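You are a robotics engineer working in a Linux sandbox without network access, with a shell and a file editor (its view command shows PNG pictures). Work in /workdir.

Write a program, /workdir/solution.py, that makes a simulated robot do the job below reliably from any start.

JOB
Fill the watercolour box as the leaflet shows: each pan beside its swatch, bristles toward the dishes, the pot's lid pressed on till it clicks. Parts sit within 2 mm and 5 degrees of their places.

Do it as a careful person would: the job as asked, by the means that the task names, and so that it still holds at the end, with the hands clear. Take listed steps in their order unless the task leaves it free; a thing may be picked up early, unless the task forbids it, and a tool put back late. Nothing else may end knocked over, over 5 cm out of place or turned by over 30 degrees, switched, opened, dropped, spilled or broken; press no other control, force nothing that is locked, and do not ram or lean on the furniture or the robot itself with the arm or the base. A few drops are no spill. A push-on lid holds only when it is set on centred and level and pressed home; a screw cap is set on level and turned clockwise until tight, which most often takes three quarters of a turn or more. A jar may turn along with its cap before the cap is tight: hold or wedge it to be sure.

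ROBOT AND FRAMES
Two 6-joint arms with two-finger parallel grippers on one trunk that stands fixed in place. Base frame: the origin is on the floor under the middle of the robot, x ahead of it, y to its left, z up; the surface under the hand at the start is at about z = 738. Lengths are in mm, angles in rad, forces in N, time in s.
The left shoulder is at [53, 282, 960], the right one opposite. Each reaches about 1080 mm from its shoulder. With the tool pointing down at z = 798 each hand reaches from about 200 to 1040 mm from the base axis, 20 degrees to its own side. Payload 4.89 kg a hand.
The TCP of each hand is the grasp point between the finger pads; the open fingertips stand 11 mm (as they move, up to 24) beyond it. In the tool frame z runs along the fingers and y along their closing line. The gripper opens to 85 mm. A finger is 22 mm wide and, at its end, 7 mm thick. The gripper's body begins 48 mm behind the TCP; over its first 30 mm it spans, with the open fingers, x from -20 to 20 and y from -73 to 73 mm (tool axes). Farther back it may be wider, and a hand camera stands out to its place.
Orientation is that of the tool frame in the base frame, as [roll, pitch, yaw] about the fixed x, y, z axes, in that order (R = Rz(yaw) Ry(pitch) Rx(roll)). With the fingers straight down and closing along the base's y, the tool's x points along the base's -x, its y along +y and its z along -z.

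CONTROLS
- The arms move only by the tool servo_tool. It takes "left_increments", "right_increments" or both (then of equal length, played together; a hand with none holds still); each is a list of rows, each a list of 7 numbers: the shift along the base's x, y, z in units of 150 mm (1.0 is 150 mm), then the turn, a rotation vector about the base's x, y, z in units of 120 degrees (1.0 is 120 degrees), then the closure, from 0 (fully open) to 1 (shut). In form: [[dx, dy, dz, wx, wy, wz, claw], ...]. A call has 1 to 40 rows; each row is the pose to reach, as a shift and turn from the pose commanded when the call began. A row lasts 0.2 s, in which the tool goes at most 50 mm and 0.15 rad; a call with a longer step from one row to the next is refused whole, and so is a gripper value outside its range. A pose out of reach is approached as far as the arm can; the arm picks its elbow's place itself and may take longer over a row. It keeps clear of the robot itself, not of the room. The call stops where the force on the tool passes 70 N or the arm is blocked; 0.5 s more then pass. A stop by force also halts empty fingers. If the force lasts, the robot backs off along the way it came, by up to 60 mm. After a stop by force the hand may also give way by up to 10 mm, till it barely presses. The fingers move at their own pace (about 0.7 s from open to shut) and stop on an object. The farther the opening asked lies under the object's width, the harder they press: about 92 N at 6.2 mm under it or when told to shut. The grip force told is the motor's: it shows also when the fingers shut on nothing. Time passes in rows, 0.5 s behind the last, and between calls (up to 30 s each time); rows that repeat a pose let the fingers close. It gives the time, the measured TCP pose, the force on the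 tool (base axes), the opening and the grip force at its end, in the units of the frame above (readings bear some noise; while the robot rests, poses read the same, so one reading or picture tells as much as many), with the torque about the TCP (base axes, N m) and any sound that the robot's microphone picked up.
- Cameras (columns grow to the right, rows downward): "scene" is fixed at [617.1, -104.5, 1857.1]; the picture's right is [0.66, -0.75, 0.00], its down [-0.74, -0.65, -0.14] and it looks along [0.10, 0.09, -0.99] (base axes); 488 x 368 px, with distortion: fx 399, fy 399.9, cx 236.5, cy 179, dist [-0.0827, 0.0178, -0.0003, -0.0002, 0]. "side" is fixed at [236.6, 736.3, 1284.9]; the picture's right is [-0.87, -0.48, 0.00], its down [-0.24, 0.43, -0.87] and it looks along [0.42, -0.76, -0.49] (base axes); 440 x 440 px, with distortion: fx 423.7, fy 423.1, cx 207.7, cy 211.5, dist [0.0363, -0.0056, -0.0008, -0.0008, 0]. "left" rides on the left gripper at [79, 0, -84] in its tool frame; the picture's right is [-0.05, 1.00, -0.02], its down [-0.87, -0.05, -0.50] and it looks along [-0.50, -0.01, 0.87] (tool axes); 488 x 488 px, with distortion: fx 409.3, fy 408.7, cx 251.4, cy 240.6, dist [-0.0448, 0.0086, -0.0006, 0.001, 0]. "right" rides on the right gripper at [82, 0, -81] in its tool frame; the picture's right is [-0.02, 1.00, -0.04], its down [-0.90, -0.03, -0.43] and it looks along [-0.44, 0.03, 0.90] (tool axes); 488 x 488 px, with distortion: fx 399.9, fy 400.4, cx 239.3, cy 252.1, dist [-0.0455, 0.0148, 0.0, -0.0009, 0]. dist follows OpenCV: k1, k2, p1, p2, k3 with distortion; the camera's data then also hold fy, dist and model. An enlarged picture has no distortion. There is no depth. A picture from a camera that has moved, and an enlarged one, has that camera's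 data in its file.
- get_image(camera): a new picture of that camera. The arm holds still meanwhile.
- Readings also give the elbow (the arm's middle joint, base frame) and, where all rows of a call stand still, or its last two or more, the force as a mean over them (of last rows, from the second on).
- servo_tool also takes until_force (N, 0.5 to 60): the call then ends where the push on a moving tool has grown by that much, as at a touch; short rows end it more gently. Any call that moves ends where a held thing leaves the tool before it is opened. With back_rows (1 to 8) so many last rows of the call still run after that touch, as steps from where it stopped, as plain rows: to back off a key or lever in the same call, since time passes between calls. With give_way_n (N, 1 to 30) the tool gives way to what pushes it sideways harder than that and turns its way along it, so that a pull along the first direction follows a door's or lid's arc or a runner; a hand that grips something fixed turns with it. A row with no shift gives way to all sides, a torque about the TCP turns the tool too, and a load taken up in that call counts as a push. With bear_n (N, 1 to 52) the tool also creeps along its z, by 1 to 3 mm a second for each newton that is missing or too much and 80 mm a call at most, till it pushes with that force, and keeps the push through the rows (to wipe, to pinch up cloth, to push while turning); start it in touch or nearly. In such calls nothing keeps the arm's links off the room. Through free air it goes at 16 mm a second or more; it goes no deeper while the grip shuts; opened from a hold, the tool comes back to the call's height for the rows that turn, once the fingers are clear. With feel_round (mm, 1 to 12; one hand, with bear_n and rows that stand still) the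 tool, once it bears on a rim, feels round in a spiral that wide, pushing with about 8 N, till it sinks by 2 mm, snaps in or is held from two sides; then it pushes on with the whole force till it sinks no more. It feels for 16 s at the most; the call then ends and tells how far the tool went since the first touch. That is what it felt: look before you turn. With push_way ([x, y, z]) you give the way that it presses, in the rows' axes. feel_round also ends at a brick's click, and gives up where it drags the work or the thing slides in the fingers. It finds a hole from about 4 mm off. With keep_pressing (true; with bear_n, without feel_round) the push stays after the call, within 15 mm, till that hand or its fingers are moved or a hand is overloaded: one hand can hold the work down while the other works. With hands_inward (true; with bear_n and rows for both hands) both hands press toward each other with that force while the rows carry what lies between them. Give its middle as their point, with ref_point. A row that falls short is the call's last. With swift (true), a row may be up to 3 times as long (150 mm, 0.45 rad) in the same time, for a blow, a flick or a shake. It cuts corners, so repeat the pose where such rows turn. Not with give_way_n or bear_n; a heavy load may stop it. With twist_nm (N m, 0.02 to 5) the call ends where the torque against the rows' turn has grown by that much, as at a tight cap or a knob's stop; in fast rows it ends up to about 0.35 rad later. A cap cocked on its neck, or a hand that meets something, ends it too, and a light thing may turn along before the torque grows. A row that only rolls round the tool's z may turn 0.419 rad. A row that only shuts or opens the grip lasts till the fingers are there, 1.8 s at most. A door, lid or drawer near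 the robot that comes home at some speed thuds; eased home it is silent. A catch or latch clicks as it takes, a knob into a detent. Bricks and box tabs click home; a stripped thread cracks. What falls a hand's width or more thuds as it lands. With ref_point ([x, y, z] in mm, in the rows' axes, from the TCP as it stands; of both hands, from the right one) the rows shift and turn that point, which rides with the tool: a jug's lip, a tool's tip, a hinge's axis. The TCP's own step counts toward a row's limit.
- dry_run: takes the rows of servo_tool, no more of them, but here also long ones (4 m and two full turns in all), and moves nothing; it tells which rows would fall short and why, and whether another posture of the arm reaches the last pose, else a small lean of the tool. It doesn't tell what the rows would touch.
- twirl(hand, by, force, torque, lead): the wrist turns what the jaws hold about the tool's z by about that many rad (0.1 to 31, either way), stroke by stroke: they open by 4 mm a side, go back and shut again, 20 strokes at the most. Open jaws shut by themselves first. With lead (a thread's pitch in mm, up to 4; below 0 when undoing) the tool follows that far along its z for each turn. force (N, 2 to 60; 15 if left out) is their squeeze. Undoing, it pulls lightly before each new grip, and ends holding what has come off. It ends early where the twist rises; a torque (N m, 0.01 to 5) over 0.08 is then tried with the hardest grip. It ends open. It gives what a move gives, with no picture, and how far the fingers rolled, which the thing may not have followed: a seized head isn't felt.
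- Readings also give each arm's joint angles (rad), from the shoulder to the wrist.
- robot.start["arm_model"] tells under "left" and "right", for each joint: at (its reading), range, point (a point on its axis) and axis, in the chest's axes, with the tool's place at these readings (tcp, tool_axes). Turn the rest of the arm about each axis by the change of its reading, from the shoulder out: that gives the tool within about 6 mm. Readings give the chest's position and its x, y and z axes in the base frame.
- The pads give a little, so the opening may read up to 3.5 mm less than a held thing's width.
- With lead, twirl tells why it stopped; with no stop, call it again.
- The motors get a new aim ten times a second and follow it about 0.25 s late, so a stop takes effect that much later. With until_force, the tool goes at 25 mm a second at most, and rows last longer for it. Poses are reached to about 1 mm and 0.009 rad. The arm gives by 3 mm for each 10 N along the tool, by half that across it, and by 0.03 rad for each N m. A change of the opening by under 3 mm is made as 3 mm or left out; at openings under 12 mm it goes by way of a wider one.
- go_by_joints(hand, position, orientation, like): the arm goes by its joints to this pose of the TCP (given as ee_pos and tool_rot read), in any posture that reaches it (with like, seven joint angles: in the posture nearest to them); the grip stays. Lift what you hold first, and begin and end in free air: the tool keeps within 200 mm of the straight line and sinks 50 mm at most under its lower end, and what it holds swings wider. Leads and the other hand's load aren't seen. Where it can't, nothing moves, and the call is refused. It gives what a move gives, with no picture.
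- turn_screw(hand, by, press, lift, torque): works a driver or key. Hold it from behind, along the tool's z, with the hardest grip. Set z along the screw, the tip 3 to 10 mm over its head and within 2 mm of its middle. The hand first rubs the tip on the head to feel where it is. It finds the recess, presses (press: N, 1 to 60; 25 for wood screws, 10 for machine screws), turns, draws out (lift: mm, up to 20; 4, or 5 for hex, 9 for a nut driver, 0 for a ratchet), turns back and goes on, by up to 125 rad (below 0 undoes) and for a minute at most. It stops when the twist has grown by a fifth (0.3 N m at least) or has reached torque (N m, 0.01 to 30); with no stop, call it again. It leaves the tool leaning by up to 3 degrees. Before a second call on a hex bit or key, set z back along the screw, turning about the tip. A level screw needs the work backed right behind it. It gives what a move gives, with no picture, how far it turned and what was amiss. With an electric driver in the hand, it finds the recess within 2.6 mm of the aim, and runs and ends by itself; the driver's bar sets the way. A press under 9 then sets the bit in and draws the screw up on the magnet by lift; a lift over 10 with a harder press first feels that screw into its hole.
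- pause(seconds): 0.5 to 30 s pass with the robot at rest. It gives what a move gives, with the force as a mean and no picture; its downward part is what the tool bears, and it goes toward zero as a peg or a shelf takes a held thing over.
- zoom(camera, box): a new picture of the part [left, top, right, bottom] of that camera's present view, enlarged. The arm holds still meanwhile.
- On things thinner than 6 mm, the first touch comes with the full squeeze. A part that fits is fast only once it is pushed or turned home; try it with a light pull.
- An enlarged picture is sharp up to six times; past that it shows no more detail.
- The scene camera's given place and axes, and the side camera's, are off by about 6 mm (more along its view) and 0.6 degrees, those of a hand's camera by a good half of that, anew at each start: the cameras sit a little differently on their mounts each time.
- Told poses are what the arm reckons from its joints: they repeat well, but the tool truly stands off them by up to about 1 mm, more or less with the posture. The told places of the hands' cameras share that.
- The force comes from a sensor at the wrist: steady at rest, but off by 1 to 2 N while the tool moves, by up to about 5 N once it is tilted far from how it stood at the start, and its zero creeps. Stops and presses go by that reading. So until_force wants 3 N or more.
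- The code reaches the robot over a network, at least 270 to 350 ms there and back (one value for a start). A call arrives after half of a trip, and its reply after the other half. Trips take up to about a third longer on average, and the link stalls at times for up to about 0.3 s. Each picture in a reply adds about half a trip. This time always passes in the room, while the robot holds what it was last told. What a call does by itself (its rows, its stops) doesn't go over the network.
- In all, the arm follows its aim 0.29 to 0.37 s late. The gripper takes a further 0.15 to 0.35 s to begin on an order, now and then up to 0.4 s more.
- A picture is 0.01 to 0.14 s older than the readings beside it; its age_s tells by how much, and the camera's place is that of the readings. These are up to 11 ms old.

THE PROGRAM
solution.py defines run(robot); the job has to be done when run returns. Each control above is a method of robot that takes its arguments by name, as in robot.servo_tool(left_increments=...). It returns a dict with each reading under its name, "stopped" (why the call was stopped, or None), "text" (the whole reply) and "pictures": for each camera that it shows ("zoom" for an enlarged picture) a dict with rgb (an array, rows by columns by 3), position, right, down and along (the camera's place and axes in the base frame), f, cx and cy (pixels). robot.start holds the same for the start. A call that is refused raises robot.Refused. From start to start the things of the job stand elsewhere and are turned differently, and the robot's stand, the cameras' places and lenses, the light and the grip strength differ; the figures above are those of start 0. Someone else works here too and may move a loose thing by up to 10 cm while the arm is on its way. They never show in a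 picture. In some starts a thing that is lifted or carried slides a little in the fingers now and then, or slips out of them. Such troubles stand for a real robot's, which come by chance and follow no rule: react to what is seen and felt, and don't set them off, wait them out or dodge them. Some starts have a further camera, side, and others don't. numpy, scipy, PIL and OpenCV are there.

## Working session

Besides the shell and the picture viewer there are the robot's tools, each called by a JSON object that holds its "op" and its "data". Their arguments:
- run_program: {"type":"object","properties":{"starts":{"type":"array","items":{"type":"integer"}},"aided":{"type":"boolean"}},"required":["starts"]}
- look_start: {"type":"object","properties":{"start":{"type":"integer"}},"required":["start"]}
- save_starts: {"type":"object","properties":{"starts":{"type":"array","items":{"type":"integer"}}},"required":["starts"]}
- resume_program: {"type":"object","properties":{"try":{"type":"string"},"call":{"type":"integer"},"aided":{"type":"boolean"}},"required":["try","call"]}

Start 0 reads:
t: 0.0
left_ee_pos: [706.5, 251.8, 992.2]
left_tool_rot: [-3.142, 0.0, -3.141]
left_wrist_force: [0.0, 0.0, 0.0]
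left_moment: [0.0, 0.0, 0.0]
left_width: 85.2
left_finger_force: 0.0
left_joint angles: [0.052, 0.435, 0.0, 1.426, 1.859, 1.571, 0.052]
left_elbow: [237.9, 404.1, 1346.0]
right_ee_pos: [576.1, -275.5, 995.9]
right_tool_rot: [3.141, 0.0, 3.142]
right_wrist_force: [0.0, 0.0, 0.0]
right_moment: [0.0, 0.0, 0.0]
right_width: 85.2
right_finger_force: 0.1
right_joint angles: [0.021, 0.127, 0.0, 1.817, 1.946, 1.571, 0.021]
right_elbow: [114.0, -412.1, 1382.0]
chest position: [-0.0, -0.0, 959.9]
chest axes: [[1.0, 0.0, 0.0], [0.0, 1.0, 0.0], [0.0, 0.0, 1.0]]
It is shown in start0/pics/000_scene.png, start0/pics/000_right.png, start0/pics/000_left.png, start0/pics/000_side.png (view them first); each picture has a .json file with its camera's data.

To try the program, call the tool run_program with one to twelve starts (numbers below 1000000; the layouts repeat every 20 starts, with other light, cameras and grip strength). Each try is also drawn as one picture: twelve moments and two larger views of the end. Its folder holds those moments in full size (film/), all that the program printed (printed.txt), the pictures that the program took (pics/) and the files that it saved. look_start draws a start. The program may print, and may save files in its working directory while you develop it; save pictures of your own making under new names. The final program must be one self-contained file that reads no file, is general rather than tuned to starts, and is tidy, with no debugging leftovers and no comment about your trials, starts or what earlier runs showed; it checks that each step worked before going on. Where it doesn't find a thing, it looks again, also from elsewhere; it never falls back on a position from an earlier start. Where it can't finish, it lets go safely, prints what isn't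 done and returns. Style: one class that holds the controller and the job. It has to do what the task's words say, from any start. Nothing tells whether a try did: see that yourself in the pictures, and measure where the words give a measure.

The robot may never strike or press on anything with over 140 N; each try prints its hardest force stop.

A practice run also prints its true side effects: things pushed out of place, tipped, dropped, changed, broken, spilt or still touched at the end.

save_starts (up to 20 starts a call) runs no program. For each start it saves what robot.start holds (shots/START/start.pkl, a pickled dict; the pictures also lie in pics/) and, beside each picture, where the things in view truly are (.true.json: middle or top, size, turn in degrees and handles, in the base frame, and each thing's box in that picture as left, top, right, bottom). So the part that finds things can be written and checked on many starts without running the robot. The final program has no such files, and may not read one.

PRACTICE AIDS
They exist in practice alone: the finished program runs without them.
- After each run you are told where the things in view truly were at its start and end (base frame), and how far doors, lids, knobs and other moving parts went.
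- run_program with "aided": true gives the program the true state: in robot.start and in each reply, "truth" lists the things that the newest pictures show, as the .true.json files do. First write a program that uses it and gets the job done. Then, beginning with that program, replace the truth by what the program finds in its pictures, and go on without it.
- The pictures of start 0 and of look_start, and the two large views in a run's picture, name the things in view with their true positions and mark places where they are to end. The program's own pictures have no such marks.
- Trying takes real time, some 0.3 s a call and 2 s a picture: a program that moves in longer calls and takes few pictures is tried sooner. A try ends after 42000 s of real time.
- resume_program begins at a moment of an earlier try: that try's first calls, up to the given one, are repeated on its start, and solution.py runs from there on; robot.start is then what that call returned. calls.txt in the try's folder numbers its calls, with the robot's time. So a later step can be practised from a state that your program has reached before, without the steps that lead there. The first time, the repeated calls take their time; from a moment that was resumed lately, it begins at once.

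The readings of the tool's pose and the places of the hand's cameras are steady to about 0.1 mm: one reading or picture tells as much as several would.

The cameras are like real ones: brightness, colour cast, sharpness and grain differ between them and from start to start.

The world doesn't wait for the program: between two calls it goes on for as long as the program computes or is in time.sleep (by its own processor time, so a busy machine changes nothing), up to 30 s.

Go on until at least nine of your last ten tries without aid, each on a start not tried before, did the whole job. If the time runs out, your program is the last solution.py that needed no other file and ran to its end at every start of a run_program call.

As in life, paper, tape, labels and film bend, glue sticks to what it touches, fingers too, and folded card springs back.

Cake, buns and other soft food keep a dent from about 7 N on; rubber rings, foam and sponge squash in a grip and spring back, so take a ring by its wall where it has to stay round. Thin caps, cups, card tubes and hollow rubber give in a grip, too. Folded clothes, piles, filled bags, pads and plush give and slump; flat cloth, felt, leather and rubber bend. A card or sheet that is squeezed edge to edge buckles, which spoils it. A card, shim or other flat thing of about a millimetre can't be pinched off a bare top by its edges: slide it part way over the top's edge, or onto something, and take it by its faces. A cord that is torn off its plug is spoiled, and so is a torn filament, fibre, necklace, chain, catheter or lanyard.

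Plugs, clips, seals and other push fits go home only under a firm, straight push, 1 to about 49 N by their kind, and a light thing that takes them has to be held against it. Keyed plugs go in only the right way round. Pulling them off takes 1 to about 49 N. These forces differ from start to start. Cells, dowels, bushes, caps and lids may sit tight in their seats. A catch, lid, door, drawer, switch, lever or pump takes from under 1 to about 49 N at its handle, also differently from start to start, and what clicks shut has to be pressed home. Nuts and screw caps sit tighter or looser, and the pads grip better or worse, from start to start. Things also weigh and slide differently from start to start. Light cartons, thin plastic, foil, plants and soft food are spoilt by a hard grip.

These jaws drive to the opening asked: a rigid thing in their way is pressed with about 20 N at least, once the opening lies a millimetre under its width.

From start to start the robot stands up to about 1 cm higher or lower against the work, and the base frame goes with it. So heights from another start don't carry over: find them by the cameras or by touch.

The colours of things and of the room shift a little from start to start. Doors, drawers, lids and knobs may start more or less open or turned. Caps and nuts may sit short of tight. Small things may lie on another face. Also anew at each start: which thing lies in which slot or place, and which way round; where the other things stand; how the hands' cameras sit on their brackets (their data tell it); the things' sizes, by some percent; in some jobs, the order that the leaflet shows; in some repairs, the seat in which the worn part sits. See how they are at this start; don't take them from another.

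```bash
cd /workdir; ls -laR . | head -50; cat start0/pics/*.json; nproc; free -g; python3 -c "import cv2, scipy, numpy; print(cv2.__version__, scipy.__version__, numpy.__version__)"
```

```text
.:
total 16
drwxr-xr-x  4 agent agent 4096 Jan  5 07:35 .
drwxr-xr-x 22 root  root  4096 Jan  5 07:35 ..
drwxr-xr-x  2 agent agent 4096 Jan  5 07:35 pics
drwxr-xr-x  3 agent agent 4096 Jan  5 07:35 start0

./pics:
total 8
drwxr-xr-x 2 agent agent 4096 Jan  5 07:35 .
drwxr-xr-x 4 agent agent 4096 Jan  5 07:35 ..

./start0:
total 12
drwxr-xr-x 3 agent agent 4096 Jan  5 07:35 .
drwxr-xr-x 4 agent agent 4096 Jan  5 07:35 ..
drwxr-xr-x 2 agent agent 4096 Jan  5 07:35 pics

./start0/pics:
total 1188
drwxr-xr-x 2 agent agent   4096 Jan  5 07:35 .
drwxr-xr-x 3 agent agent   4096 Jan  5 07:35 ..
-rw-r--r-- 1 agent agent    273 Jan  1  1970 000_left.json
-rw-r--r-- 1 agent agent 294452 Jan  1  1970 000_left.png
-rw-r--r-- 1 agent agent    271 Jan  1  1970 000_right.json
-rw-r--r-- 1 agent agent 297020 Jan  1  1970 000_right.png
-rw-r--r-- 1 agent agent    276 Jan  1  1970 000_scene.json
-rw-r--r-- 1 agent agent 279844 Jan  1  1970 000_scene.png
-rw-r--r-- 1 agent agent    273 Jan  1  1970 000_side.json
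-rw-r--r-- 1 agent agent 314598 Jan  1  1970 000_side.png
{"position": [627.5, 249.9, 1076.8], "right": [0.0486, 0.9986, 0.02], "down": [0.8665, -0.0521, 0.4965], "along": [0.4969, -0.0067, -0.8679], "f": 409.3, "cx": 251.4, "cy": 240.6, "fy": 408.7, "dist": [-0.0448, 0.0086, -0.0006, 0.001, 0], "model": "radial", "age_s": 0.105}{"position": [494.0, -276.2, 1077.6], "right": [0.0192, 0.999, 0.0409], "down": [0.9004, -0.035, 0.4336], "along": [0.4347, 0.0285, -0.9001], "f": 399.9, "cx": 239.3, "cy": 252.1, "fy": 400.4, "dist": [-0.0455, 0.0148, 0.0, -0.0009, 0], "model": "radial", "age_s": 0.085}{"position": [617.1, -104.5, 1857.1], "right": [0.6605, -0.7508, 0.0], "down": [-0.7436, -0.6542, -0.138], "along": [0.1036, 0.0912, -0.9904], "f": 399.0, "cx": 236.5, "cy": 179.0, "fy": 399.9, "dist": [-0.0827, 0.0178, -0.0003, -0.0002, 0], "model": "radial", "age_s": 0.083}{"position": [236.6, 736.3, 1284.9], "right": [-0.8747, -0.4846, 0.0], "down": [-0.239, 0.4313, -0.87], "along": [0.4216, -0.761, -0.4931], "f": 423.7, "cx": 207.7, "cy": 211.5, "fy": 423.1, "dist": [0.0363, -0.0056, -0.0008, -0.0008, 0], "model": "radial", "age_s": 0.086}2
               total        used        free      shared  buff/cache   available
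Mem:               3           0           3           0           0           3
Swap:              0           0           0
4.12.0 1.16.1 2.3.5
```

View /workdir/start0/pics/000_scene.png

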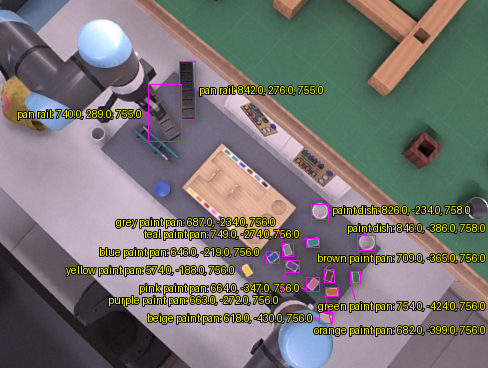

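View /workdir/start0/pics/000_right.png

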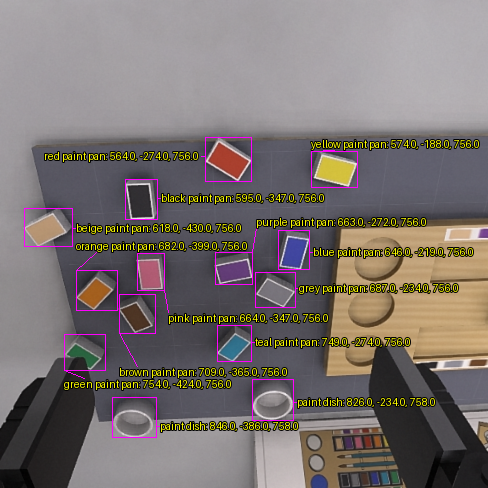

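View /workdir/start0/pics/000_left.png

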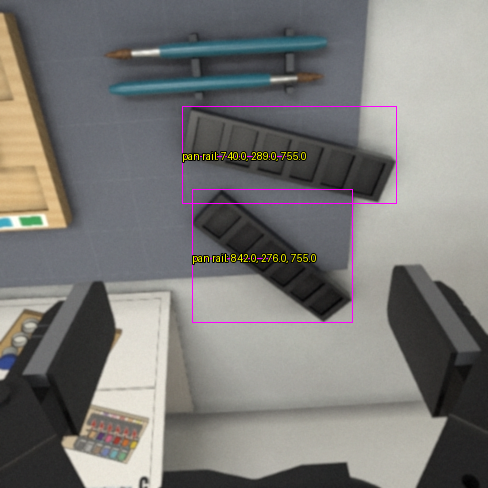

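View /workdir/start0/pics/000_side.png

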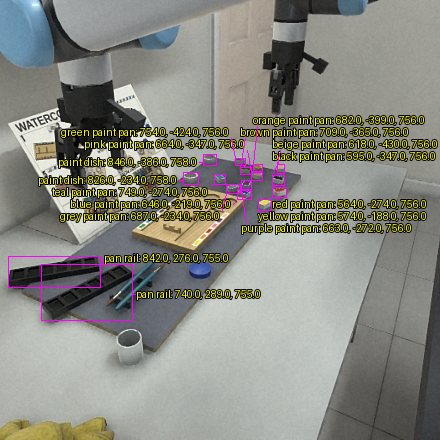

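{"op": "save_starts", "data": {"starts": [0,1,2,3,4,5,6,7,8,9,10,11,12,13,14,15,16,17,18,19]}}

```text
shots/0: start.pkl, pics/000_scene.true.json, pics/000_right.true.json, pics/000_left.true.json, pics/000_side.true.json
shots/1: start.pkl, pics/000_scene.true.json, pics/000_right.true.json, pics/000_left.true.json, pics/000_side.true.json
shots/2: start.pkl, pics/000_scene.true.json, pics/000_right.true.json, pics/000_left.true.json, pics/000_side.true.json
shots/3: start.pkl, pics/000_scene.true.json, pics/000_right.true.json, pics/000_left.true.json, pics/000_side.true.json
shots/4: start.pkl, pics/000_scene.true.json, pics/000_right.true.json, pics/000_left.true.json, pics/000_side.true.json
shots/5: start.pkl, pics/000_scene.true.json, pics/000_right.true.json, pics/000_left.true.json, pics/000_side.true.json
shots/6: start.pkl, pics/000_scene.true.json, pics/000_right.true.json, pics/000_left.true.json, pics/000_side.true.json
shots/7: start.pkl, pics/000_scene.true.json, pics/000_right.true.json, pics/000_left.true.json, pics/000_side.true.json
shots/8: start.pkl, pics/000_scene.true.json, pics/000_right.true.json, pics/000_left.true.json, pics/000_side.true.json
shots/9: start.pkl, pics/000_scene.true.json, pics/000_right.true.json, pics/000_left.true.json, pics/000_side.true.json
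shots/10: start.pkl, pics/000_scene.true.json, pics/000_right.true.json, pics/000_left.true.json, pics/000_side.true.json
shots/11: start.pkl, pics/000_scene.true.json, pics/000_right.true.json, pics/000_left.true.json, pics/000_side.true.json
shots/12: start.pkl, pics/000_scene.true.json, pics/000_right.true.json, pics/000_left.true.json, pics/000_side.true.json
shots/13: start.pkl, pics/000_scene.true.json, pics/000_right.true.json, pics/000_left.true.json, pics/000_side.true.json
shots/14: start.pkl, pics/000_scene.true.json, pics/000_right.true.json, pics/000_left.true.json, pics/000_side.true.json
shots/15: start.pkl, pics/000_scene.true.json, pics/000_right.true.json, pics/000_left.true.json, pics/000_side.true.json
shots/16: start.pkl, pics/000_scene.true.json, pics/000_right.true.json, pics/000_left.true.json, pics/000_side.true.json
shots/17: start.pkl, pics/000_scene.true.json, pics/000_right.true.json, pics/000_left.true.json, pics/000_side.true.json
shots/18: start.pkl, pics/000_scene.true.json, pics/000_right.true.json, pics/000_left.true.json, pics/000_side.true.json
shots/19: start.pkl, pics/000_scene.true.json, pics/000_right.true.json, pics/000_left.true.json, pics/000_side.true.json
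```

{"op": "look_start", "data": {"start": 1}}

```text
t: 0.0
left_ee_pos: [545.0, 130.6, 1056.8]
left_tool_rot: [3.142, 0.0, -3.142]
left_wrist_force: [0.0, 0.0, 0.0]
left_moment: [0.0, 0.0, 0.0]
left_width: 85.1
left_finger_force: 0.0
left_joint angles: [0.298, 0.154, 0.0, 1.625, 1.778, 1.571, 0.298]
left_elbow: [120.0, 394.2, 1380.1]
right_ee_pos: [667.7, -417.8, 1002.0]
right_tool_rot: [3.141, 0.0, -3.142]
right_wrist_force: [0.0, 0.0, 0.0]
right_moment: [0.0, 0.0, 0.0]
right_width: 85.1
right_finger_force: 0.1
right_joint angles: [-0.218, 0.288, 0.0, 1.604, 1.89, 1.571, -0.218]
right_elbow: [179.0, -439.0, 1368.1]
chest position: [-0.2, -0.1, 959.9]
chest axes: [[1.0, 0.0002, 0.0], [-0.0002, 1.0, 0.0], [0.0, 0.0, 1.0]]
pictures: runs/002_start1/pics/000_scene.png, runs/002_start1/pics/000_right.png, runs/002_start1/pics/000_left.png, runs/002_start1/pics/000_side.png
```

```bash
cd /workdir; ls shots/0 shots/0/pics; for f in shots/0/pics/*.true.json; do echo $f; cat $f; echo; done; python3 -c "
import pickle
d=pickle.load(open('shots/0/start.pkl','rb'))
for k,v in d.items():
    if k=='pictures':
        for c,p in v.items(): print(c,{a:(b if a!='rgb' else b.shape) for a,b in p.items()})
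    else: print(k,repr(v))
"
```

```text
shots/0:
pics
start.pkl

shots/0/pics:
000_left.json
000_left.png
000_left.true.json
000_right.json
000_right.png
000_right.true.json
000_scene.json
000_scene.png
000_scene.true.json
000_side.json
000_side.png
000_side.true.json
shots/0/pics/000_left.true.json
{"time_s": 0.0, "things": [{"name": "pan rail", "centre": [842.0, 276.0, 755.0], "size": [171.0, 39.0, 14.0], "yaw": -135.0, "tilt": 0, "foot_top_z": [748.0, 762.0], "box": [192, 189, 352, 322]}, {"name": "pan rail", "centre": [740.0, 289.0, 755.0], "size": [171.0, 39.0, 14.0], "yaw": 73.0, "tilt": 0, "foot_top_z": [748.0, 762.0], "box": [182, 106, 396, 203]}, {"name": "blue paint pan", "centre": [646.0, -219.0, 756.0], "size": [19.0, 30.0, 16.0], "yaw": 79.0, "tilt": 0, "foot_top_z": [748.0, 764.0]}, {"name": "red paint pan", "centre": [564.0, -274.0, 756.0], "size": [19.0, 30.0, 16.0], "yaw": -33.0, "tilt": 0, "foot_top_z": [748.0, 764.0]}, {"name": "black paint pan", "centre": [595.0, -347.0, 756.0], "size": [19.0, 30.0, 16.0], "yaw": -90.0, "tilt": 0, "foot_top_z": [748.0, 764.0]}, {"name": "beige paint pan", "centre": [618.0, -430.0, 756.0], "size": [19.0, 30.0, 16.0], "yaw": -156.0, "tilt": 0, "foot_top_z": [748.0, 764.0]}, {"name": "yellow paint pan", "centre": [574.0, -188.0, 756.0], "size": [19.0, 30.0, 16.0], "yaw": 165.0, "tilt": 0, "foot_top_z": [748.0, 764.0]}, {"name": "teal paint pan", "centre": [749.0, -274.0, 756.0], "size": [19.0, 30.0, 16.0], "yaw": -128.0, "tilt": 0, "foot_top_z": [748.0, 764.0]}, {"name": "pink paint pan", "centre": [664.0, -347.0, 756.0], "size": [19.0, 30.0, 16.0], "yaw": -90.0, "tilt": 0, "foot_top_z": [748.0, 764.0]}, {"name": "brown paint pan", "centre": [709.0, -365.0, 756.0], "size": [19.0, 30.0, 16.0], "yaw": 113.0, "tilt": 0, "foot_top_z":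 [748.0, 764.0]}, {"name": "green paint pan", "centre": [754.0, -424.0, 756.0], "size": [19.0, 30.0, 16.0], "yaw": 137.0, "tilt": 0, "foot_top_z": [748.0, 764.0]}, {"name": "grey paint pan", "centre": [687.0, -234.0, 756.0], "size": [19.0, 30.0, 16.0], "yaw": -31.0, "tilt": 0, "foot_top_z": [748.0, 764.0]}, {"name": "orange paint pan", "centre": [682.0, -399.0, 756.0], "size": [19.0, 30.0, 16.0], "yaw": -136.0, "tilt": 0, "foot_top_z": [748.0, 764.0]}, {"name": "purple paint pan", "centre": [663.0, -272.0, 756.0], "size": [19.0, 30.0, 16.0], "yaw": 11.0, "tilt": 0, "foot_top_z": [748.0, 764.0]}, {"name": "paint dish", "centre": [826.0, -234.0, 758.0], "size": [43.0, 43.0, 19.0], "yaw": -36.0, "tilt": 0, "foot_top_z": [748.0, 767.0]}, {"name": "paint dish", "centre": [846.0, -386.0, 758.0], "size": [43.0, 43.0, 19.0], "yaw": -66.0, "tilt": 0, "foot_top_z": [748.0, 767.0]}]}
shots/0/pics/000_right.true.json
{"time_s": 0.0, "things": [{"name": "pan rail", "centre": [842.0, 276.0, 755.0], "size": [171.0, 39.0, 14.0], "yaw": -135.0, "tilt": 0, "foot_top_z": [748.0, 762.0]}, {"name": "pan rail", "centre": [740.0, 289.0, 755.0], "size": [171.0, 39.0, 14.0], "yaw": 73.0, "tilt": 0, "foot_top_z": [748.0, 762.0]}, {"name": "blue paint pan", "centre": [646.0, -219.0, 756.0], "size": [19.0, 30.0, 16.0], "yaw": 79.0, "tilt": 0, "foot_top_z": [748.0, 764.0], "box": [278, 230, 309, 269]}, {"name": "red paint pan", "centre": [564.0, -274.0, 756.0], "size": [19.0, 30.0, 16.0], "yaw": -33.0, "tilt": 0, "foot_top_z": [748.0, 764.0], "box": [205, 137, 251, 181]}, {"name": "black paint pan", "centre": [595.0, -347.0, 756.0], "size": [19.0, 30.0, 16.0], "yaw": -90.0, "tilt": 0, "foot_top_z": [748.0, 764.0], "box": [125, 179, 157, 219]}, {"name": "beige paint pan", "centre": [618.0, -430.0, 756.0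], "size": [19.0, 30.0, 16.0], "yaw": -156.0, "tilt": 0, "foot_top_z": [748.0, 764.0], "box": [24, 208, 72, 246]}, {"name": "yellow paint pan", "centre": [574.0, -188.0, 756.0], "size": [19.0, 30.0, 16.0], "yaw": 165.0, "tilt": 0, "foot_top_z": [748.0, 764.0], "box": [311, 151, 357, 187]}, {"name": "teal paint pan", "centre": [749.0, -274.0, 756.0], "size": [19.0, 30.0, 16.0], "yaw": -128.0, "tilt": 0, "foot_top_z": [748.0, 764.0], "box": [217, 325, 251, 361]}, {"name": "pink paint pan", "centre": [664.0, -347.0, 756.0], "size": [19.0, 30.0, 16.0], "yaw": -90.0, "tilt": 0, "foot_top_z": [748.0, 764.0], "box": [137, 253, 164, 290]}, {"name": "brown paint pan", "centre": [709.0, -365.0, 756.0], "size": [19.0, 30.0, 16.0], "yaw": 113.0, "tilt": 0, "foot_top_z": [748.0, 764.0], "box": [119, 294, 155, 333]}, {"name": "green paint pan", "centre": [754.0, -424.0, 756.0], "size": [19.0, 30.0, 16.0], "yaw": 137.0, "tilt": 0, "foot_top_z": [748.0, 764.0], "box": [64, 334, 105, 370]}, {"name": "grey paint pan", "centre": [687.0, -234.0, 756.0], "size": [19.0, 30.0, 16.0], "yaw": -31.0, "tilt": 0, "foot_top_z": [748.0, 764.0], "box": [255, 272, 295, 307]}, {"name": "orange paint pan", "centre": [682.0, -399.0, 756.0], "size": [19.0, 30.0, 16.0], "yaw": -136.0, "tilt": 0, "foot_top_z": [748.0, 764.0], "box": [76, 270, 117, 310]}, {"name": "purple paint pan", "centre": [663.0, -272.0, 756.0], "size": [19.0, 30.0, 16.0], "yaw": 11.0, "tilt": 0, "foot_top_z": [748.0, 764.0], "box": [215, 252, 252, 284]}, {"name": "paint dish", "centre": [826.0, -234.0, 758.0], "size": [43.0, 43.0, 19.0], "yaw": -36.0, "tilt": 0, "foot_top_z": [748.0, 767.0], "box": [252, 379, 293, 420]}, {"name": "paint dish", "centre": [846.0, -386.0, 758.0], "size": [43.0, 43.0, 19.0], "yaw": -66.0, "tilt": 0, "foot_top_z":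 [748.0, 767.0], "box": [112, 397, 156, 437]}]}
shots/0/pics/000_scene.true.json
{"time_s": 0.0, "things": [{"name": "pan rail", "centre": [842.0, 276.0, 755.0], "size": [171.0, 39.0, 14.0], "yaw": -135.0, "tilt": 0, "foot_top_z": [748.0, 762.0], "box": [179, 61, 195, 119]}, {"name": "pan rail", "centre": [740.0, 289.0, 755.0], "size": [171.0, 39.0, 14.0], "yaw": 73.0, "tilt": 0, "foot_top_z": [748.0, 762.0], "box": [148, 84, 181, 141]}, {"name": "blue paint pan", "centre": [646.0, -219.0, 756.0], "size": [19.0, 30.0, 16.0], "yaw": 79.0, "tilt": 0, "foot_top_z": [748.0, 764.0], "box": [266, 251, 279, 263]}, {"name": "red paint pan", "centre": [564.0, -274.0, 756.0], "size": [19.0, 30.0, 16.0], "yaw": -33.0, "tilt": 0, "foot_top_z": [748.0, 764.0]}, {"name": "black paint pan", "centre": [595.0, -347.0, 756.0], "size": [19.0, 30.0, 16.0], "yaw": -90.0, "tilt": 0, "foot_top_z": [748.0, 764.0]}, {"name": "beige paint pan", "centre": [618.0, -430.0, 756.0], "size": [19.0, 30.0, 16.0], "yaw": -156.0, "tilt": 0, "foot_top_z": [748.0, 764.0], "box": [319, 312, 332, 323]}, {"name": "yellow paint pan", "centre": [574.0, -188.0, 756.0], "size": [19.0, 30.0, 16.0], "yaw": 165.0, "tilt": 0, "foot_top_z": [748.0, 764.0], "box": [241, 263, 253, 277]}, {"name": "teal paint pan", "centre": [749.0, -274.0, 756.0], "size": [19.0, 30.0, 16.0], "yaw": -128.0, "tilt": 0, "foot_top_z": [748.0, 764.0], "box": [306, 238, 319, 247]}, {"name": "pink paint pan", "centre": [664.0, -347.0, 756.0], "size": [19.0, 30.0, 16.0], "yaw": -90.0, "tilt": 0, "foot_top_z": [748.0, 764.0], "box": [306, 277, 319, 291]}, {"name": "brown paint pan", "centre": [709.0, -365.0, 756.0], "size": [19.0, 30.0, 16.0], "yaw": 113.0, "tilt": 0, "foot_top_z": [748.0, 764.0], "box": [324, 269, 334, 282]}, {"name": "green paint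 pan", "centre": [754.0, -424.0, 756.0], "size": [19.0, 30.0, 16.0], "yaw": 137.0, "tilt": 0, "foot_top_z": [748.0, 764.0], "box": [350, 271, 360, 283]}, {"name": "grey paint pan", "centre": [687.0, -234.0, 756.0], "size": [19.0, 30.0, 16.0], "yaw": -31.0, "tilt": 0, "foot_top_z": [748.0, 764.0], "box": [282, 243, 293, 256]}, {"name": "orange paint pan", "centre": [682.0, -399.0, 756.0], "size": [19.0, 30.0, 16.0], "yaw": -136.0, "tilt": 0, "foot_top_z": [748.0, 764.0], "box": [325, 287, 338, 296]}, {"name": "purple paint pan", "centre": [663.0, -272.0, 756.0], "size": [19.0, 30.0, 16.0], "yaw": 11.0, "tilt": 0, "foot_top_z": [748.0, 764.0], "box": [285, 260, 299, 272]}, {"name": "paint dish", "centre": [826.0, -234.0, 758.0], "size": [43.0, 43.0, 19.0], "yaw": -36.0, "tilt": 0, "foot_top_z": [748.0, 767.0], "box": [311, 204, 328, 219]}, {"name": "paint dish", "centre": [846.0, -386.0, 758.0], "size": [43.0, 43.0, 19.0], "yaw": -66.0, "tilt": 0, "foot_top_z": [748.0, 767.0], "box": [357, 235, 375, 250]}]}
shots/0/pics/000_side.true.json
{"time_s": 0.0, "things": [{"name": "pan rail", "centre": [842.0, 276.0, 755.0], "size": [171.0, 39.0, 14.0], "yaw": -135.0, "tilt": 0, "foot_top_z": [748.0, 762.0], "box": [8, 256, 100, 287]}, {"name": "pan rail", "centre": [740.0, 289.0, 755.0], "size": [171.0, 39.0, 14.0], "yaw": 73.0, "tilt": 0, "foot_top_z": [748.0, 762.0], "box": [41, 264, 132, 320]}, {"name": "blue paint pan", "centre": [646.0, -219.0, 756.0], "size": [19.0, 30.0, 16.0], "yaw": 79.0, "tilt": 0, "foot_top_z": [748.0, 764.0], "box": [237, 189, 251, 199]}, {"name": "red paint pan", "centre": [564.0, -274.0, 756.0], "size": [19.0, 30.0, 16.0], "yaw": -33.0, "tilt": 0, "foot_top_z": [748.0, 764.0], "box": [272, 187, 286, 197]}, {"name": "black paint pan", "centre": [595.0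, -347.0, 756.0], "size": [19.0, 30.0, 16.0], "yaw": -90.0, "tilt": 0, "foot_top_z": [748.0, 764.0], "box": [272, 175, 284, 185]}, {"name": "beige paint pan", "centre": [618.0, -430.0, 756.0], "size": [19.0, 30.0, 16.0], "yaw": -156.0, "tilt": 0, "foot_top_z": [748.0, 764.0], "box": [277, 164, 284, 173]}, {"name": "yellow paint pan", "centre": [574.0, -188.0, 756.0], "size": [19.0, 30.0, 16.0], "yaw": 165.0, "tilt": 0, "foot_top_z": [748.0, 764.0], "box": [258, 199, 271, 210]}, {"name": "teal paint pan", "centre": [749.0, -274.0, 756.0], "size": [19.0, 30.0, 16.0], "yaw": -128.0, "tilt": 0, "foot_top_z": [748.0, 764.0], "box": [214, 174, 225, 184]}, {"name": "pink paint pan", "centre": [664.0, -347.0, 756.0], "size": [19.0, 30.0, 16.0], "yaw": -90.0, "tilt": 0, "foot_top_z": [748.0, 764.0], "box": [251, 171, 262, 180]}, {"name": "brown paint pan", "centre": [709.0, -365.0, 756.0], "size": [19.0, 30.0, 16.0], "yaw": 113.0, "tilt": 0, "foot_top_z": [748.0, 764.0], "box": [240, 167, 251, 174]}, {"name": "green paint pan", "centre": [754.0, -424.0, 756.0], "size": [19.0, 30.0, 16.0], "yaw": 137.0, "tilt": 0, "foot_top_z": [748.0, 764.0], "box": [235, 158, 245, 165]}, {"name": "grey paint pan", "centre": [687.0, -234.0, 756.0], "size": [19.0, 30.0, 16.0], "yaw": -31.0, "tilt": 0, "foot_top_z": [748.0, 764.0], "box": [226, 184, 240, 193]}, {"name": "orange paint pan", "centre": [682.0, -399.0, 756.0], "size": [19.0, 30.0, 16.0], "yaw": -136.0, "tilt": 0, "foot_top_z": [748.0, 764.0], "box": [253, 164, 262, 172]}, {"name": "purple paint pan", "centre": [663.0, -272.0, 756.0], "size": [19.0, 30.0, 16.0], "yaw": 11.0, "tilt": 0, "foot_top_z": [748.0, 764.0], "box": [241, 180, 251, 190]}, {"name": "paint dish", "centre": [826.0, -234.0, 758.0], "size": [43.0, 43.0, 19.0], "yaw": -36.0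, "tilt": 0, "foot_top_z": [748.0, 767.0], "box": [183, 172, 198, 184]}, {"name": "paint dish", "centre": [846.0, -386.0, 758.0], "size": [43.0, 43.0, 19.0], "yaw": -66.0, "tilt": 0, "foot_top_z": [748.0, 767.0], "box": [203, 154, 216, 165]}]}
stopped None
text 't: 0.0\nleft_ee_pos: [706.5, 251.8, 992.2]\nleft_tool_rot: [-3.142, 0.0, -3.141]\nleft_wrist_force: [0.0, 0.0, 0.0]\nleft_moment: [0.0, 0.0, 0.0]\nleft_width: 85.2\nleft_finger_force: 0.0\nleft_joint angles: [0.052, 0.435, 0.0, 1.426, 1.859, 1.571, 0.052]\nleft_elbow: [237.9, 404.1, 1346.0]\nright_ee_pos: [576.1, -275.5, 995.9]\nright_tool_rot: [3.141, 0.0, 3.142]\nright_wrist_force: [0.0, 0.0, 0.0]\nright_moment: [0.0, 0.0, 0.0]\nright_width: 85.2\nright_finger_force: 0.1\nright_joint angles: [0.021, 0.127, 0.0, 1.817, 1.946, 1.571, 0.021]\nright_elbow: [114.0, -412.1, 1382.0]\nchest position: [-0.0, -0.0, 959.9]\nchest axes: [[1.0, 0.0, 0.0], [0.0, 1.0, 0.0], [0.0, 0.0, 1.0]]'
t 0.0
left_ee_pos [706.5, 251.8, 992.2]
left_tool_rot [-3.142, 0.0, -3.141]
left_wrist_force [0.0, 0.0, 0.0]
left_moment [0.0, 0.0, 0.0]
left_width 85.2
left_finger_force 0.0
left_joint angles [0.052, 0.435, 0.0, 1.426, 1.859, 1.571, 0.052]
left_elbow [237.9, 404.1, 1346.0]
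right_ee_pos [576.1, -275.5, 995.9]
right_tool_rot [3.141, 0.0, 3.142]
right_wrist_force [0.0, 0.0, 0.0]
right_moment [0.0, 0.0, 0.0]
right_width 85.2
right_finger_force 0.1
right_joint angles [0.021, 0.127, 0.0, 1.817, 1.946, 1.571, 0.021]
right_elbow [114.0, -412.1, 1382.0]
chest position [-0.0, -0.0, 959.9]
chest axes [[1.0, 0.0, 0.0], [0.0, 1.0, 0.0], [0.0, 0.0, 1.0]]
scene {'position': array([ 617.1, -104.5, 1857.1]), 'right': array([ 0.6605, -0.7508,  0.    ]), 'down': array([-0.7436, -0.6542, -0.138 ]), 'along': array([ 0.1036,  0.0912, -0.9904]), 'f': 399.0, 'cx': 236.5, 'cy': 179.0, 'fy': 399.9, 'dist': array([-0.0827,  0.0178, -0.0003, -0.0002,  0.    ]), 'model': 'radial', 'age_s': 0.083, 'rgb': (368, 488, 3)}
right {'position': array([ 494. , -276.2, 1077.6]), 'right': array([0.0192, 0.999 , 0.0409]), 'down': array([ 0.9004, -0.035 ,  0.4336]), 'along': array([ 0.4347,  0.0285, -0.9001]), 'f': 399.9, 'cx': 239.3, 'cy': 252.1, 'fy': 400.4, 'dist': array([-0.0455,  0.0148,  0.    , -0.0009,  0.    ]), 'model': 'radial', 'age_s': 0.085, 'rgb': (488, 488, 3)}
left {'position': array([ 627.5,  249.9, 1076.8]), 'right': array([0.0486, 0.9986, 0.02  ]), 'down': array([ 0.8665, -0.0521,  0.4965]), 'along': array([ 0.4969, -0.0067, -0.8679]), 'f': 409.3, 'cx': 251.4, 'cy': 240.6, 'fy': 408.7, 'dist': array([-0.0448,  0.0086, -0.0006,  0.001 ,  0.    ]), 'model': 'radial', 'age_s': 0.105, 'rgb': (488, 488, 3)}
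side {'position': array([ 236.6,  736.3, 1284.9]), 'right': array([-0.8747, -0.4846,  0.    ]), 'down': array([-0.239 ,  0.4313, -0.87  ]), 'along': array([ 0.4216, -0.761 , -0.4931]), 'f': 423.7, 'cx': 207.7, 'cy': 211.5, 'fy': 423.1, 'dist': array([ 0.0363, -0.0056, -0.0008, -0.0008,  0.    ]), 'model': 'radial', 'age_s': 0.086, 'rgb': (440, 440, 3)}
arm_model {'left': {'at': [0.05236, 0.43371, 0.0, 1.42506, 1.8586, 1.57027, 0.05219], 'range': [[-2.96706, 2.96706], [-1.65806, 1.95477], [0.0, 0.0], [0.03491, 2.86234], [-1.15192, 4.76475], [-2.96706, 2.96706], [-3.05433, 3.05433]], 'point': [[60.0, 420.0, 0.0], [52.8, 282.2, 0.0], [52.8, 282.2, 0.0], [238.0, 403.7, 385.6], [613.3, 384.0, 274.3], [606.7, 257.2, 274.3], [706.6, 251.9, 174.2]], 'axis': [[0.0, 0.0, -1.0], [0.0523, 0.9986, 0.0], [0.0, 0.0, 0.0], [0.0523, 0.9986, 0.0], [-0.0523, -0.9986, 0.0], [0.9986, -0.0523, -0.0002], [0.0002, 0.0004, 1.0]], 'slides': [False, False, False, False, False, False, False], 'tcp': [706.5, 251.9, 32.2], 'tool_axes': [[-1.0, 0.0, 0.0002], [0.0, 1.0, -0.0004], [-0.0002, -0.0004, -1.0]]}, 'right': {'at': [0.02025, 0.12828, 0.0, 1.81776, 1.94534, 1.5708, 0.02077], 'range': [[-2.96706, 2.96706], [-1.65806, 1.95477], [0.0, 0.0], [0.03491, 2.86234], [-1.15192, 4.76475], [-2.96706, 2.96706], [-3.05433, 3.05433]], 'point': [[60.0, -420.0, 0.0], [57.2, -282.0, 0.0], [57.2, -282.0, 0.0], [114.2, -411.9, 421.5], [478.9, -404.5, 277.9], [476.3, -277.5, 277.9], [576.2, -275.5, 177.8]], 'axis': [[0.0, 0.0, 1.0], [-0.0203, 0.9998, 0.0], [0.0, 0.0, 0.0], [-0.0203, 0.9998, 0.0], [0.0203, -0.9998, 0.0], [-0.9998, -0.0203, 0.0006], [-0.0006, 0.0001, -1.0]], 'slides': [False, False, False, False, False, False, False], 'tcp': [576.1, -275.5, 35.8], 'tool_axes': [[-1.0, 0.0006, 0.0006], [0.0006, 1.0, 0.0001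], [-0.0006, 0.0001, -1.0]]}}
```

View /workdir/runs/002_start1/pics/000_scene.png

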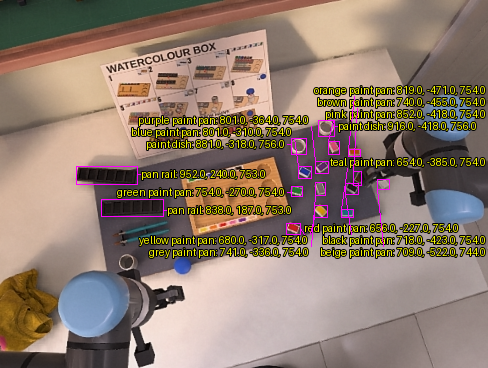

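```bash
cd /workdir; mkdir -p dev v; cat > dev/mont.py <<'E'
import sys,cv2,numpy as np
def mont(ims,cols,out,scale=1):
    h=max(i.shape[0] for i in ims); w=max(i.shape[1] for i in ims)
    rows=(len(ims)+cols-1)//cols
    M=np.zeros((rows*h,cols*w,3),np.uint8)
    for k,i in enumerate(ims):
        if i.ndim==2: i=np.dstack([i]*3)
        M[k//cols*h:k//cols*h+i.shape[0],k%cols*w:k%cols*w+i.shape[1]]=i
    if scale!=1: M=cv2.resize(M,None,fx=scale,fy=scale,interpolation=cv2.INTER_AREA if scale<1 else cv2.INTER_CUBIC)
    cv2.imwrite(out,M)
if __name__=='__main__':
    mont([cv2.imread(f) for f in sys.argv[4:]],int(sys.argv[2]),sys.argv[1],float(sys.argv[3]))
E
python3 dev/mont.py v/a.png 3 1 shots/{0,1,2,3,4,5,6,7,8}/pics/000_scene.png;python3 dev/mont.py v/b.png 3 1 shots/{9,10,11,12,13,14,15,16,17,18,19}/pics/000_scene.png
python3 - <<'E'
import json,pickle
for s in range(20):
    t=json.load(open(f'shots/{s}/pics/000_scene.true.json'))['things']
    d=pickle.load(open(f'shots/{s}/start.pkl','rb'))
    print(s,d['left_ee_pos'],d['right_ee_pos'],len(t),[(c,p['rgb'].shape[:2],p['f']) for c,p in d['pictures'].items()])
    for n in ['rail','dish']:
        print('   ',[(x['centre'],x['size'],x['yaw'],x['tilt']) for x in t if n in x['name']])
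    p=[x for x in t if 'paint pan' in x['name']]
    print('   ',p[0]['size'],set(x['tilt'] for x in p),set(tuple(x['foot_top_z']) for x in p),[min(x['centre'][i] for x in p) for i in (0,1)],[max(x['centre'][i] for x in p) for i in (0,1)], [x['name'] for x in t if not any(k in x['name'] for k in ('rail','dish','paint pan'))])
E
```

```text
0 [706.5, 251.8, 992.2] [576.1, -275.5, 995.9] 16 [('scene', (368, 488), 399.0), ('right', (488, 488), 399.9), ('left', (488, 488), 409.3), ('side', (440, 440), 423.7)]
    [([842.0, 276.0, 755.0], [171.0, 39.0, 14.0], -135.0, 0), ([740.0, 289.0, 755.0], [171.0, 39.0, 14.0], 73.0, 0)]
    [([826.0, -234.0, 758.0], [43.0, 43.0, 19.0], -36.0, 0), ([846.0, -386.0, 758.0], [43.0, 43.0, 19.0], -66.0, 0)]
    [19.0, 30.0, 16.0] {0} {(748.0, 764.0)} [564.0, -430.0] [754.0, -188.0] []
1 [545.0, 130.6, 1056.8] [667.7, -417.8, 1002.0] 16 [('scene', (368, 488), 391.9), ('right', (488, 488), 442.6), ('left', (488, 488), 394.0), ('side', (440, 440), 481.9)]
    [([952.0, 240.0, 753.0], [171.0, 39.0, 14.0], -110.0, 0), ([838.0, 187.0, 753.0], [171.0, 39.0, 14.0], 77.0, 0)]
    [([881.0, -318.0, 756.0], [43.0, 43.0, 19.0], -8.0, 0), ([916.0, -418.0, 756.0], [43.0, 43.0, 19.0], -175.0, 0)]
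    [19.0, 30.0, 16.0] {0, 180} {(746.0, 762.0), (737.0, 752.0)} [654.0, -522.0] [852.0, -227.0] []
2 [531.8, 264.7, 1043.3] [606.6, -208.7, 1016.4] 16 [('scene', (368, 488), 408.0), ('right', (488, 488), 371.8), ('left', (488, 488), 402.0), ('side', (440, 440), 513.0)]
    [([760.0, 328.0, 755.0], [175.0, 40.0, 14.0], 87.0, 0), ([678.0, 328.0, 755.0], [175.0, 40.0, 14.0], 92.0, 0)]
    [([751.0, -151.0, 758.0], [44.0, 44.0, 20.0], 31.0, 0), ([746.0, -229.0, 758.0], [44.0, 44.0, 20.0], -104.0, 0)]
    [20.0, 31.0, 16.0] {24, 0, 90} {(737.0, 764.0), (748.0, 764.0), (738.0, 758.0)} [438.0, -337.0] [673.0, -105.0] []
3 [546.3, 126.7, 1082.7] [658.2, -384.5, 1097.1] 16 [('scene', (368, 488), 296.5), ('right', (488, 488), 371.6), ('left', (488, 488), 370.2), ('side', (440, 440), 605.7)]
    [([793.0, 374.0, 763.0], [173.0, 39.0, 14.0], 104.0, 0), ([691.0, 371.0, 763.0], [173.0, 39.0, 14.0], 111.0, 0)]
    [([850.0, -201.0, 766.0], [43.0, 43.0, 20.0], 172.0, 0), ([855.0, -289.0, 766.0], [43.0, 43.0, 20.0], -175.0, 0)]
    [20.0, 31.0, 16.0] {0, 90} {(746.0, 762.0), (756.0, 772.0), (746.0, 766.0)} [545.0, -434.0] [772.0, -178.0] []
4 [613.6, 301.0, 1019.5] [584.7, -183.1, 1063.0] 16 [('scene', (368, 488), 455.8), ('right', (488, 488), 435.5), ('left', (488, 488), 450.1), ('side', (440, 440), 388.9)]
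    [([803.0, 438.0, 761.0], [175.0, 40.0, 14.0], -42.0, 7), ([671.0, 446.0, 762.0], [175.0, 40.0, 14.0], -55.0, 0)]
    [([754.0, -117.0, 765.0], [44.0, 44.0, 20.0], 176.0, 0), ([766.0, -189.0, 765.0], [44.0, 44.0, 20.0], 100.0, 0)]
    [20.0, 31.0, 16.0] {0, 19} {(755.0, 771.0), (745.0, 772.0), (745.0, 761.0)} [493.0, -264.0] [698.0, -43.0] []
5 [581.7, 307.8, 1082.3] [551.2, -261.0, 1020.3] 16 [('scene', (368, 488), 301.7), ('right', (488, 488), 372.6), ('left', (488, 488), 388.0), ('side', (440, 440), 380.0)]
    [([971.0, 283.0, 748.0], [174.0, 40.0, 14.0], -39.0, 0), ([852.0, 250.0, 748.0], [174.0, 40.0, 14.0], 83.0, 0)]
    [([918.0, -256.0, 751.0], [44.0, 44.0, 20.0], -135.0, 0), ([852.0, -322.0, 751.0], [44.0, 44.0, 20.0], -171.0, 0)]
    [20.0, 31.0, 16.0] {0} {(731.0, 747.0), (741.0, 757.0)} [578.0, -447.0] [797.0, 202.0] []
6 [540.1, 148.8, 1069.7] [658.7, -362.5, 1097.0] 16 [('scene', (368, 488), 463.8), ('right', (488, 488), 396.6), ('left', (488, 488), 456.4), ('side', (440, 440), 517.4)]
    [([795.0, 233.0, 763.0], [172.0, 39.0, 14.0], 86.0, 0), ([721.0, 248.0, 763.0], [172.0, 39.0, 14.0], 82.0, 0)]
    [([810.0, -272.0, 766.0], [43.0, 43.0, 20.0], 6.0, 0), ([843.0, -363.0, 766.0], [43.0, 43.0, 20.0], 170.0, 0)]
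    [20.0, 30.0, 16.0] {0} {(756.0, 772.0)} [553.0, -411.0] [798.0, -230.0] []
7 [515.4, 220.6, 1058.6] [555.2, -279.2, 1009.7] 16 [('scene', (368, 488), 342.7), ('right', (488, 488), 395.2), ('left', (488, 488), 383.1), ('side', (440, 440), 408.8)]
    [([838.0, 322.0, 763.0], [173.0, 39.0, 14.0], 13.0, 0), ([723.0, 262.0, 763.0], [173.0, 39.0, 14.0], 100.0, 0)]
    [([783.0, -205.0, 766.0], [43.0, 43.0, 20.0], 98.0, 0), ([747.0, -367.0, 766.0], [43.0, 43.0, 20.0], 75.0, 0)]
    [20.0, 30.0, 16.0] {0} {(747.0, 763.0), (757.0, 772.0)} [440.0, -404.0] [694.0, -225.0] []
8 [524.3, 198.2, 1028.9] [706.1, -365.5, 992.2] 16 [('scene', (368, 488), 349.9), ('right', (488, 488), 374.5), ('left', (488, 488), 404.2), ('side', (440, 440), 599.7)]
    [([897.0, 227.0, 752.0], [167.0, 38.0, 13.0], 90.0, 0), ([791.0, 232.0, 752.0], [167.0, 38.0, 13.0], 79.0, 0)]
    [([820.0, -234.0, 755.0], [42.0, 42.0, 19.0], -144.0, 0), ([843.0, -369.0, 755.0], [42.0, 42.0, 19.0], -166.0, 0)]
    [19.0, 29.0, 15.0] {0} {(745.0, 760.0), (736.0, 751.0)} [512.0, -420.0] [754.0, -189.0] []
9 [552.8, 88.3, 1033.5] [535.6, -339.3, 1030.1] 16 [('scene', (368, 488), 367.2), ('right', (488, 488), 418.3), ('left', (488, 488), 411.6), ('side', (440, 440), 605.7)]
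    [([846.0, 195.0, 763.0], [172.0, 39.0, 14.0], -44.0, 7), ([721.0, 213.0, 763.0], [172.0, 39.0, 14.0], 84.0, 0)]
    [([732.0, -307.0, 766.0], [43.0, 43.0, 20.0], -106.0, 0), ([743.0, -409.0, 766.0], [43.0, 43.0, 20.0], 132.0, 0)]
    [20.0, 30.0, 16.0] {0} {(746.0, 762.0), (756.0, 772.0)} [426.0, -441.0] [684.0, -206.0] []
10 [559.0, 290.6, 1022.8] [568.4, -260.2, 1013.0] 16 [('scene', (368, 488), 388.4), ('right', (488, 488), 445.6), ('left', (488, 488), 462.9), ('side', (440, 440), 426.3)]
    [([945.0, 324.0, 745.0], [175.0, 40.0, 14.0], 151.0, 5), ([796.0, 389.0, 747.0], [175.0, 40.0, 14.0], -61.0, 0)]
    [([922.0, -118.0, 750.0], [44.0, 44.0, 20.0], -8.0, 0), ([903.0, -315.0, 750.0], [44.0, 44.0, 20.0], -15.0, 0)]
    [20.0, 31.0, 16.0] {0, 90, 20} {(730.0, 750.0), (730.0, 746.0), (730.0, 758.0), (740.0, 756.0)} [617.0, -397.0] [879.0, -117.0] []
11 [612.4, 210.3, 999.0] [494.7, -330.3, 1029.2] 16 [('scene', (368, 488), 420.6), ('right', (488, 488), 427.1), ('left', (488, 488), 406.1), ('side', (440, 440), 466.1)]
    [([797.0, 261.0, 751.0], [175.0, 40.0, 14.0], 6.0, 0), ([707.0, 406.0, 751.0], [175.0, 40.0, 14.0], -128.0, 7)]
    [([798.0, -189.0, 754.0], [44.0, 44.0, 20.0], -100.0, 0), ([812.0, -304.0, 754.0], [44.0, 44.0, 20.0], 180.0, 0)]
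    [20.0, 31.0, 16.0] {0} {(734.0, 750.0), (744.0, 760.0)} [512.0, -372.0] [757.0, -104.0] []
12 [559.5, 36.4, 1036.5] [546.1, -387.4, 992.1] 16 [('scene', (368, 488), 332.1), ('right', (488, 488), 435.1), ('left', (488, 488), 416.0), ('side', (440, 440), 448.8)]
    [([816.0, 121.0, 755.0], [164.0, 37.0, 13.0], 96.0, 0), ([719.0, 101.0, 755.0], [164.0, 37.0, 13.0], 83.0, 0)]
    [([767.0, -379.0, 758.0], [41.0, 41.0, 19.0], 56.0, 0), ([773.0, -494.0, 758.0], [41.0, 41.0, 19.0], 16.0, 0)]
    [19.0, 29.0, 15.0] {0, 90} {(748.0, 763.0), (739.0, 754.0), (739.0, 758.0)} [459.0, -554.0] [705.0, -329.0] []
13 [540.1, 150.1, 1021.2] [557.3, -427.5, 988.6] 16 [('scene', (368, 488), 385.4), ('right', (488, 488), 447.5), ('left', (488, 488), 432.9), ('side', (440, 440), 416.2)]
    [([808.0, 222.0, 751.0], [173.0, 39.0, 14.0], 150.0, 0), ([688.0, 141.0, 751.0], [173.0, 39.0, 14.0], 88.0, 0)]
    [([741.0, -338.0, 754.0], [43.0, 43.0, 20.0], -89.0, 0), ([757.0, -450.0, 754.0], [43.0, 43.0, 20.0], -14.0, 0)]
    [20.0, 31.0, 16.0] {0} {(734.0, 750.0), (744.0, 760.0)} [425.0, -522.0] [682.0, -318.0] []
14 [550.1, 221.7, 1032.1] [680.1, -294.7, 1052.2] 16 [('scene', (368, 488), 343.6), ('right', (488, 488), 439.7), ('left', (488, 488), 452.9), ('side', (440, 440), 447.8)]
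    [([870.0, 221.0, 754.0], [165.0, 37.0, 13.0], 89.0, 0), ([799.0, 220.0, 754.0], [165.0, 37.0, 13.0], 87.0, 0)]
    [([914.0, -245.0, 756.0], [41.0, 41.0, 19.0], 147.0, 0), ([921.0, -350.0, 756.0], [41.0, 41.0, 19.0], -17.0, 0)]
    [19.0, 29.0, 15.0] {0, 90, 21} {(738.0, 756.0), (747.0, 762.0), (738.0, 753.0), (737.0, 763.0)} [611.0, -458.0] [850.0, -224.0] []
15 [654.4, 228.4, 1051.5] [562.6, -285.8, 1079.7] 16 [('scene', (368, 488), 345.0), ('right', (488, 488), 385.4), ('left', (488, 488), 378.0), ('side', (440, 440), 461.1)]
    [([822.0, 280.0, 746.0], [174.0, 40.0, 14.0], -167.0, 5), ([697.0, 236.0, 748.0], [174.0, 40.0, 14.0], 107.0, 0)]
    [([811.0, -270.0, 751.0], [44.0, 44.0, 20.0], 38.0, 0), ([862.0, -419.0, 751.0], [44.0, 44.0, 20.0], -131.0, 0)]
    [20.0, 31.0, 16.0] {0} {(731.0, 747.0), (741.0, 757.0)} [529.0, -453.0] [748.0, -247.0] []
16 [603.6, 326.9, 1072.3] [681.4, -272.9, 1055.4] 16 [('scene', (368, 488), 406.9), ('right', (488, 488), 429.6), ('left', (488, 488), 428.4), ('side', (440, 440), 469.2)]
    [([970.0, 356.0, 757.0], [165.0, 38.0, 13.0], -110.0, 9), ([843.0, 324.0, 760.0], [165.0, 38.0, 13.0], 70.0, 0)]
    [([898.0, -156.0, 763.0], [41.0, 41.0, 19.0], 29.0, 0), ([880.0, -223.0, 763.0], [41.0, 41.0, 19.0], 132.0, 0)]
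    [19.0, 29.0, 15.0] {0} {(754.0, 769.0), (744.0, 759.0)} [582.0, -305.0] [832.0, -114.0] []
17 [571.7, 241.5, 1042.6] [662.6, -363.9, 1059.7] 16 [('scene', (368, 488), 434.2), ('right', (488, 488), 394.4), ('left', (488, 488), 376.0), ('side', (440, 440), 461.0)]
    [([770.0, 226.0, 761.0], [168.0, 38.0, 13.0], 108.0, 0), ([688.0, 224.0, 761.0], [168.0, 38.0, 13.0], 100.0, 0)]
    [([800.0, -269.0, 764.0], [42.0, 42.0, 19.0], -137.0, 0), ([759.0, -360.0, 764.0], [42.0, 42.0, 19.0], -79.0, 0)]
    [19.0, 30.0, 15.0] {0} {(754.0, 769.0), (745.0, 760.0)} [480.0, -433.0] [731.0, -233.0] []
18 [585.5, 242.6, 1039.0] [685.9, -297.0, 1014.4] 16 [('scene', (368, 488), 443.9), ('right', (488, 488), 420.0), ('left', (488, 488), 429.0), ('side', (440, 440), 438.8)]
    [([822.0, 357.0, 747.0], [172.0, 39.0, 14.0], 64.0, 0), ([709.0, 351.0, 747.0], [172.0, 39.0, 14.0], 105.0, 0)]
    [([800.0, -134.0, 750.0], [43.0, 43.0, 20.0], 95.0, 0), ([875.0, -206.0, 750.0], [43.0, 43.0, 20.0], -119.0, 0)]
    [20.0, 30.0, 16.0] {0, 23} {(730.0, 756.0), (740.0, 756.0)} [552.0, -341.0] [779.0, -91.0] []
19 [547.0, 124.5, 999.4] [501.6, -325.3, 1022.5] 16 [('scene', (368, 488), 327.8), ('right', (488, 488), 370.6), ('left', (488, 488), 381.7), ('side', (440, 440), 587.9)]
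    [([784.0, 205.0, 756.0], [163.0, 37.0, 13.0], -91.0, 0), ([707.0, 184.0, 756.0], [163.0, 37.0, 13.0], 71.0, 0)]
    [([811.0, -252.0, 759.0], [41.0, 41.0, 19.0], 24.0, 0), ([785.0, -370.0, 759.0], [41.0, 41.0, 19.0], 178.0, 0)]
    [19.0, 29.0, 15.0] {0} {(749.0, 764.0), (740.0, 755.0)} [569.0, -476.0] [738.0, -228.0] []
```

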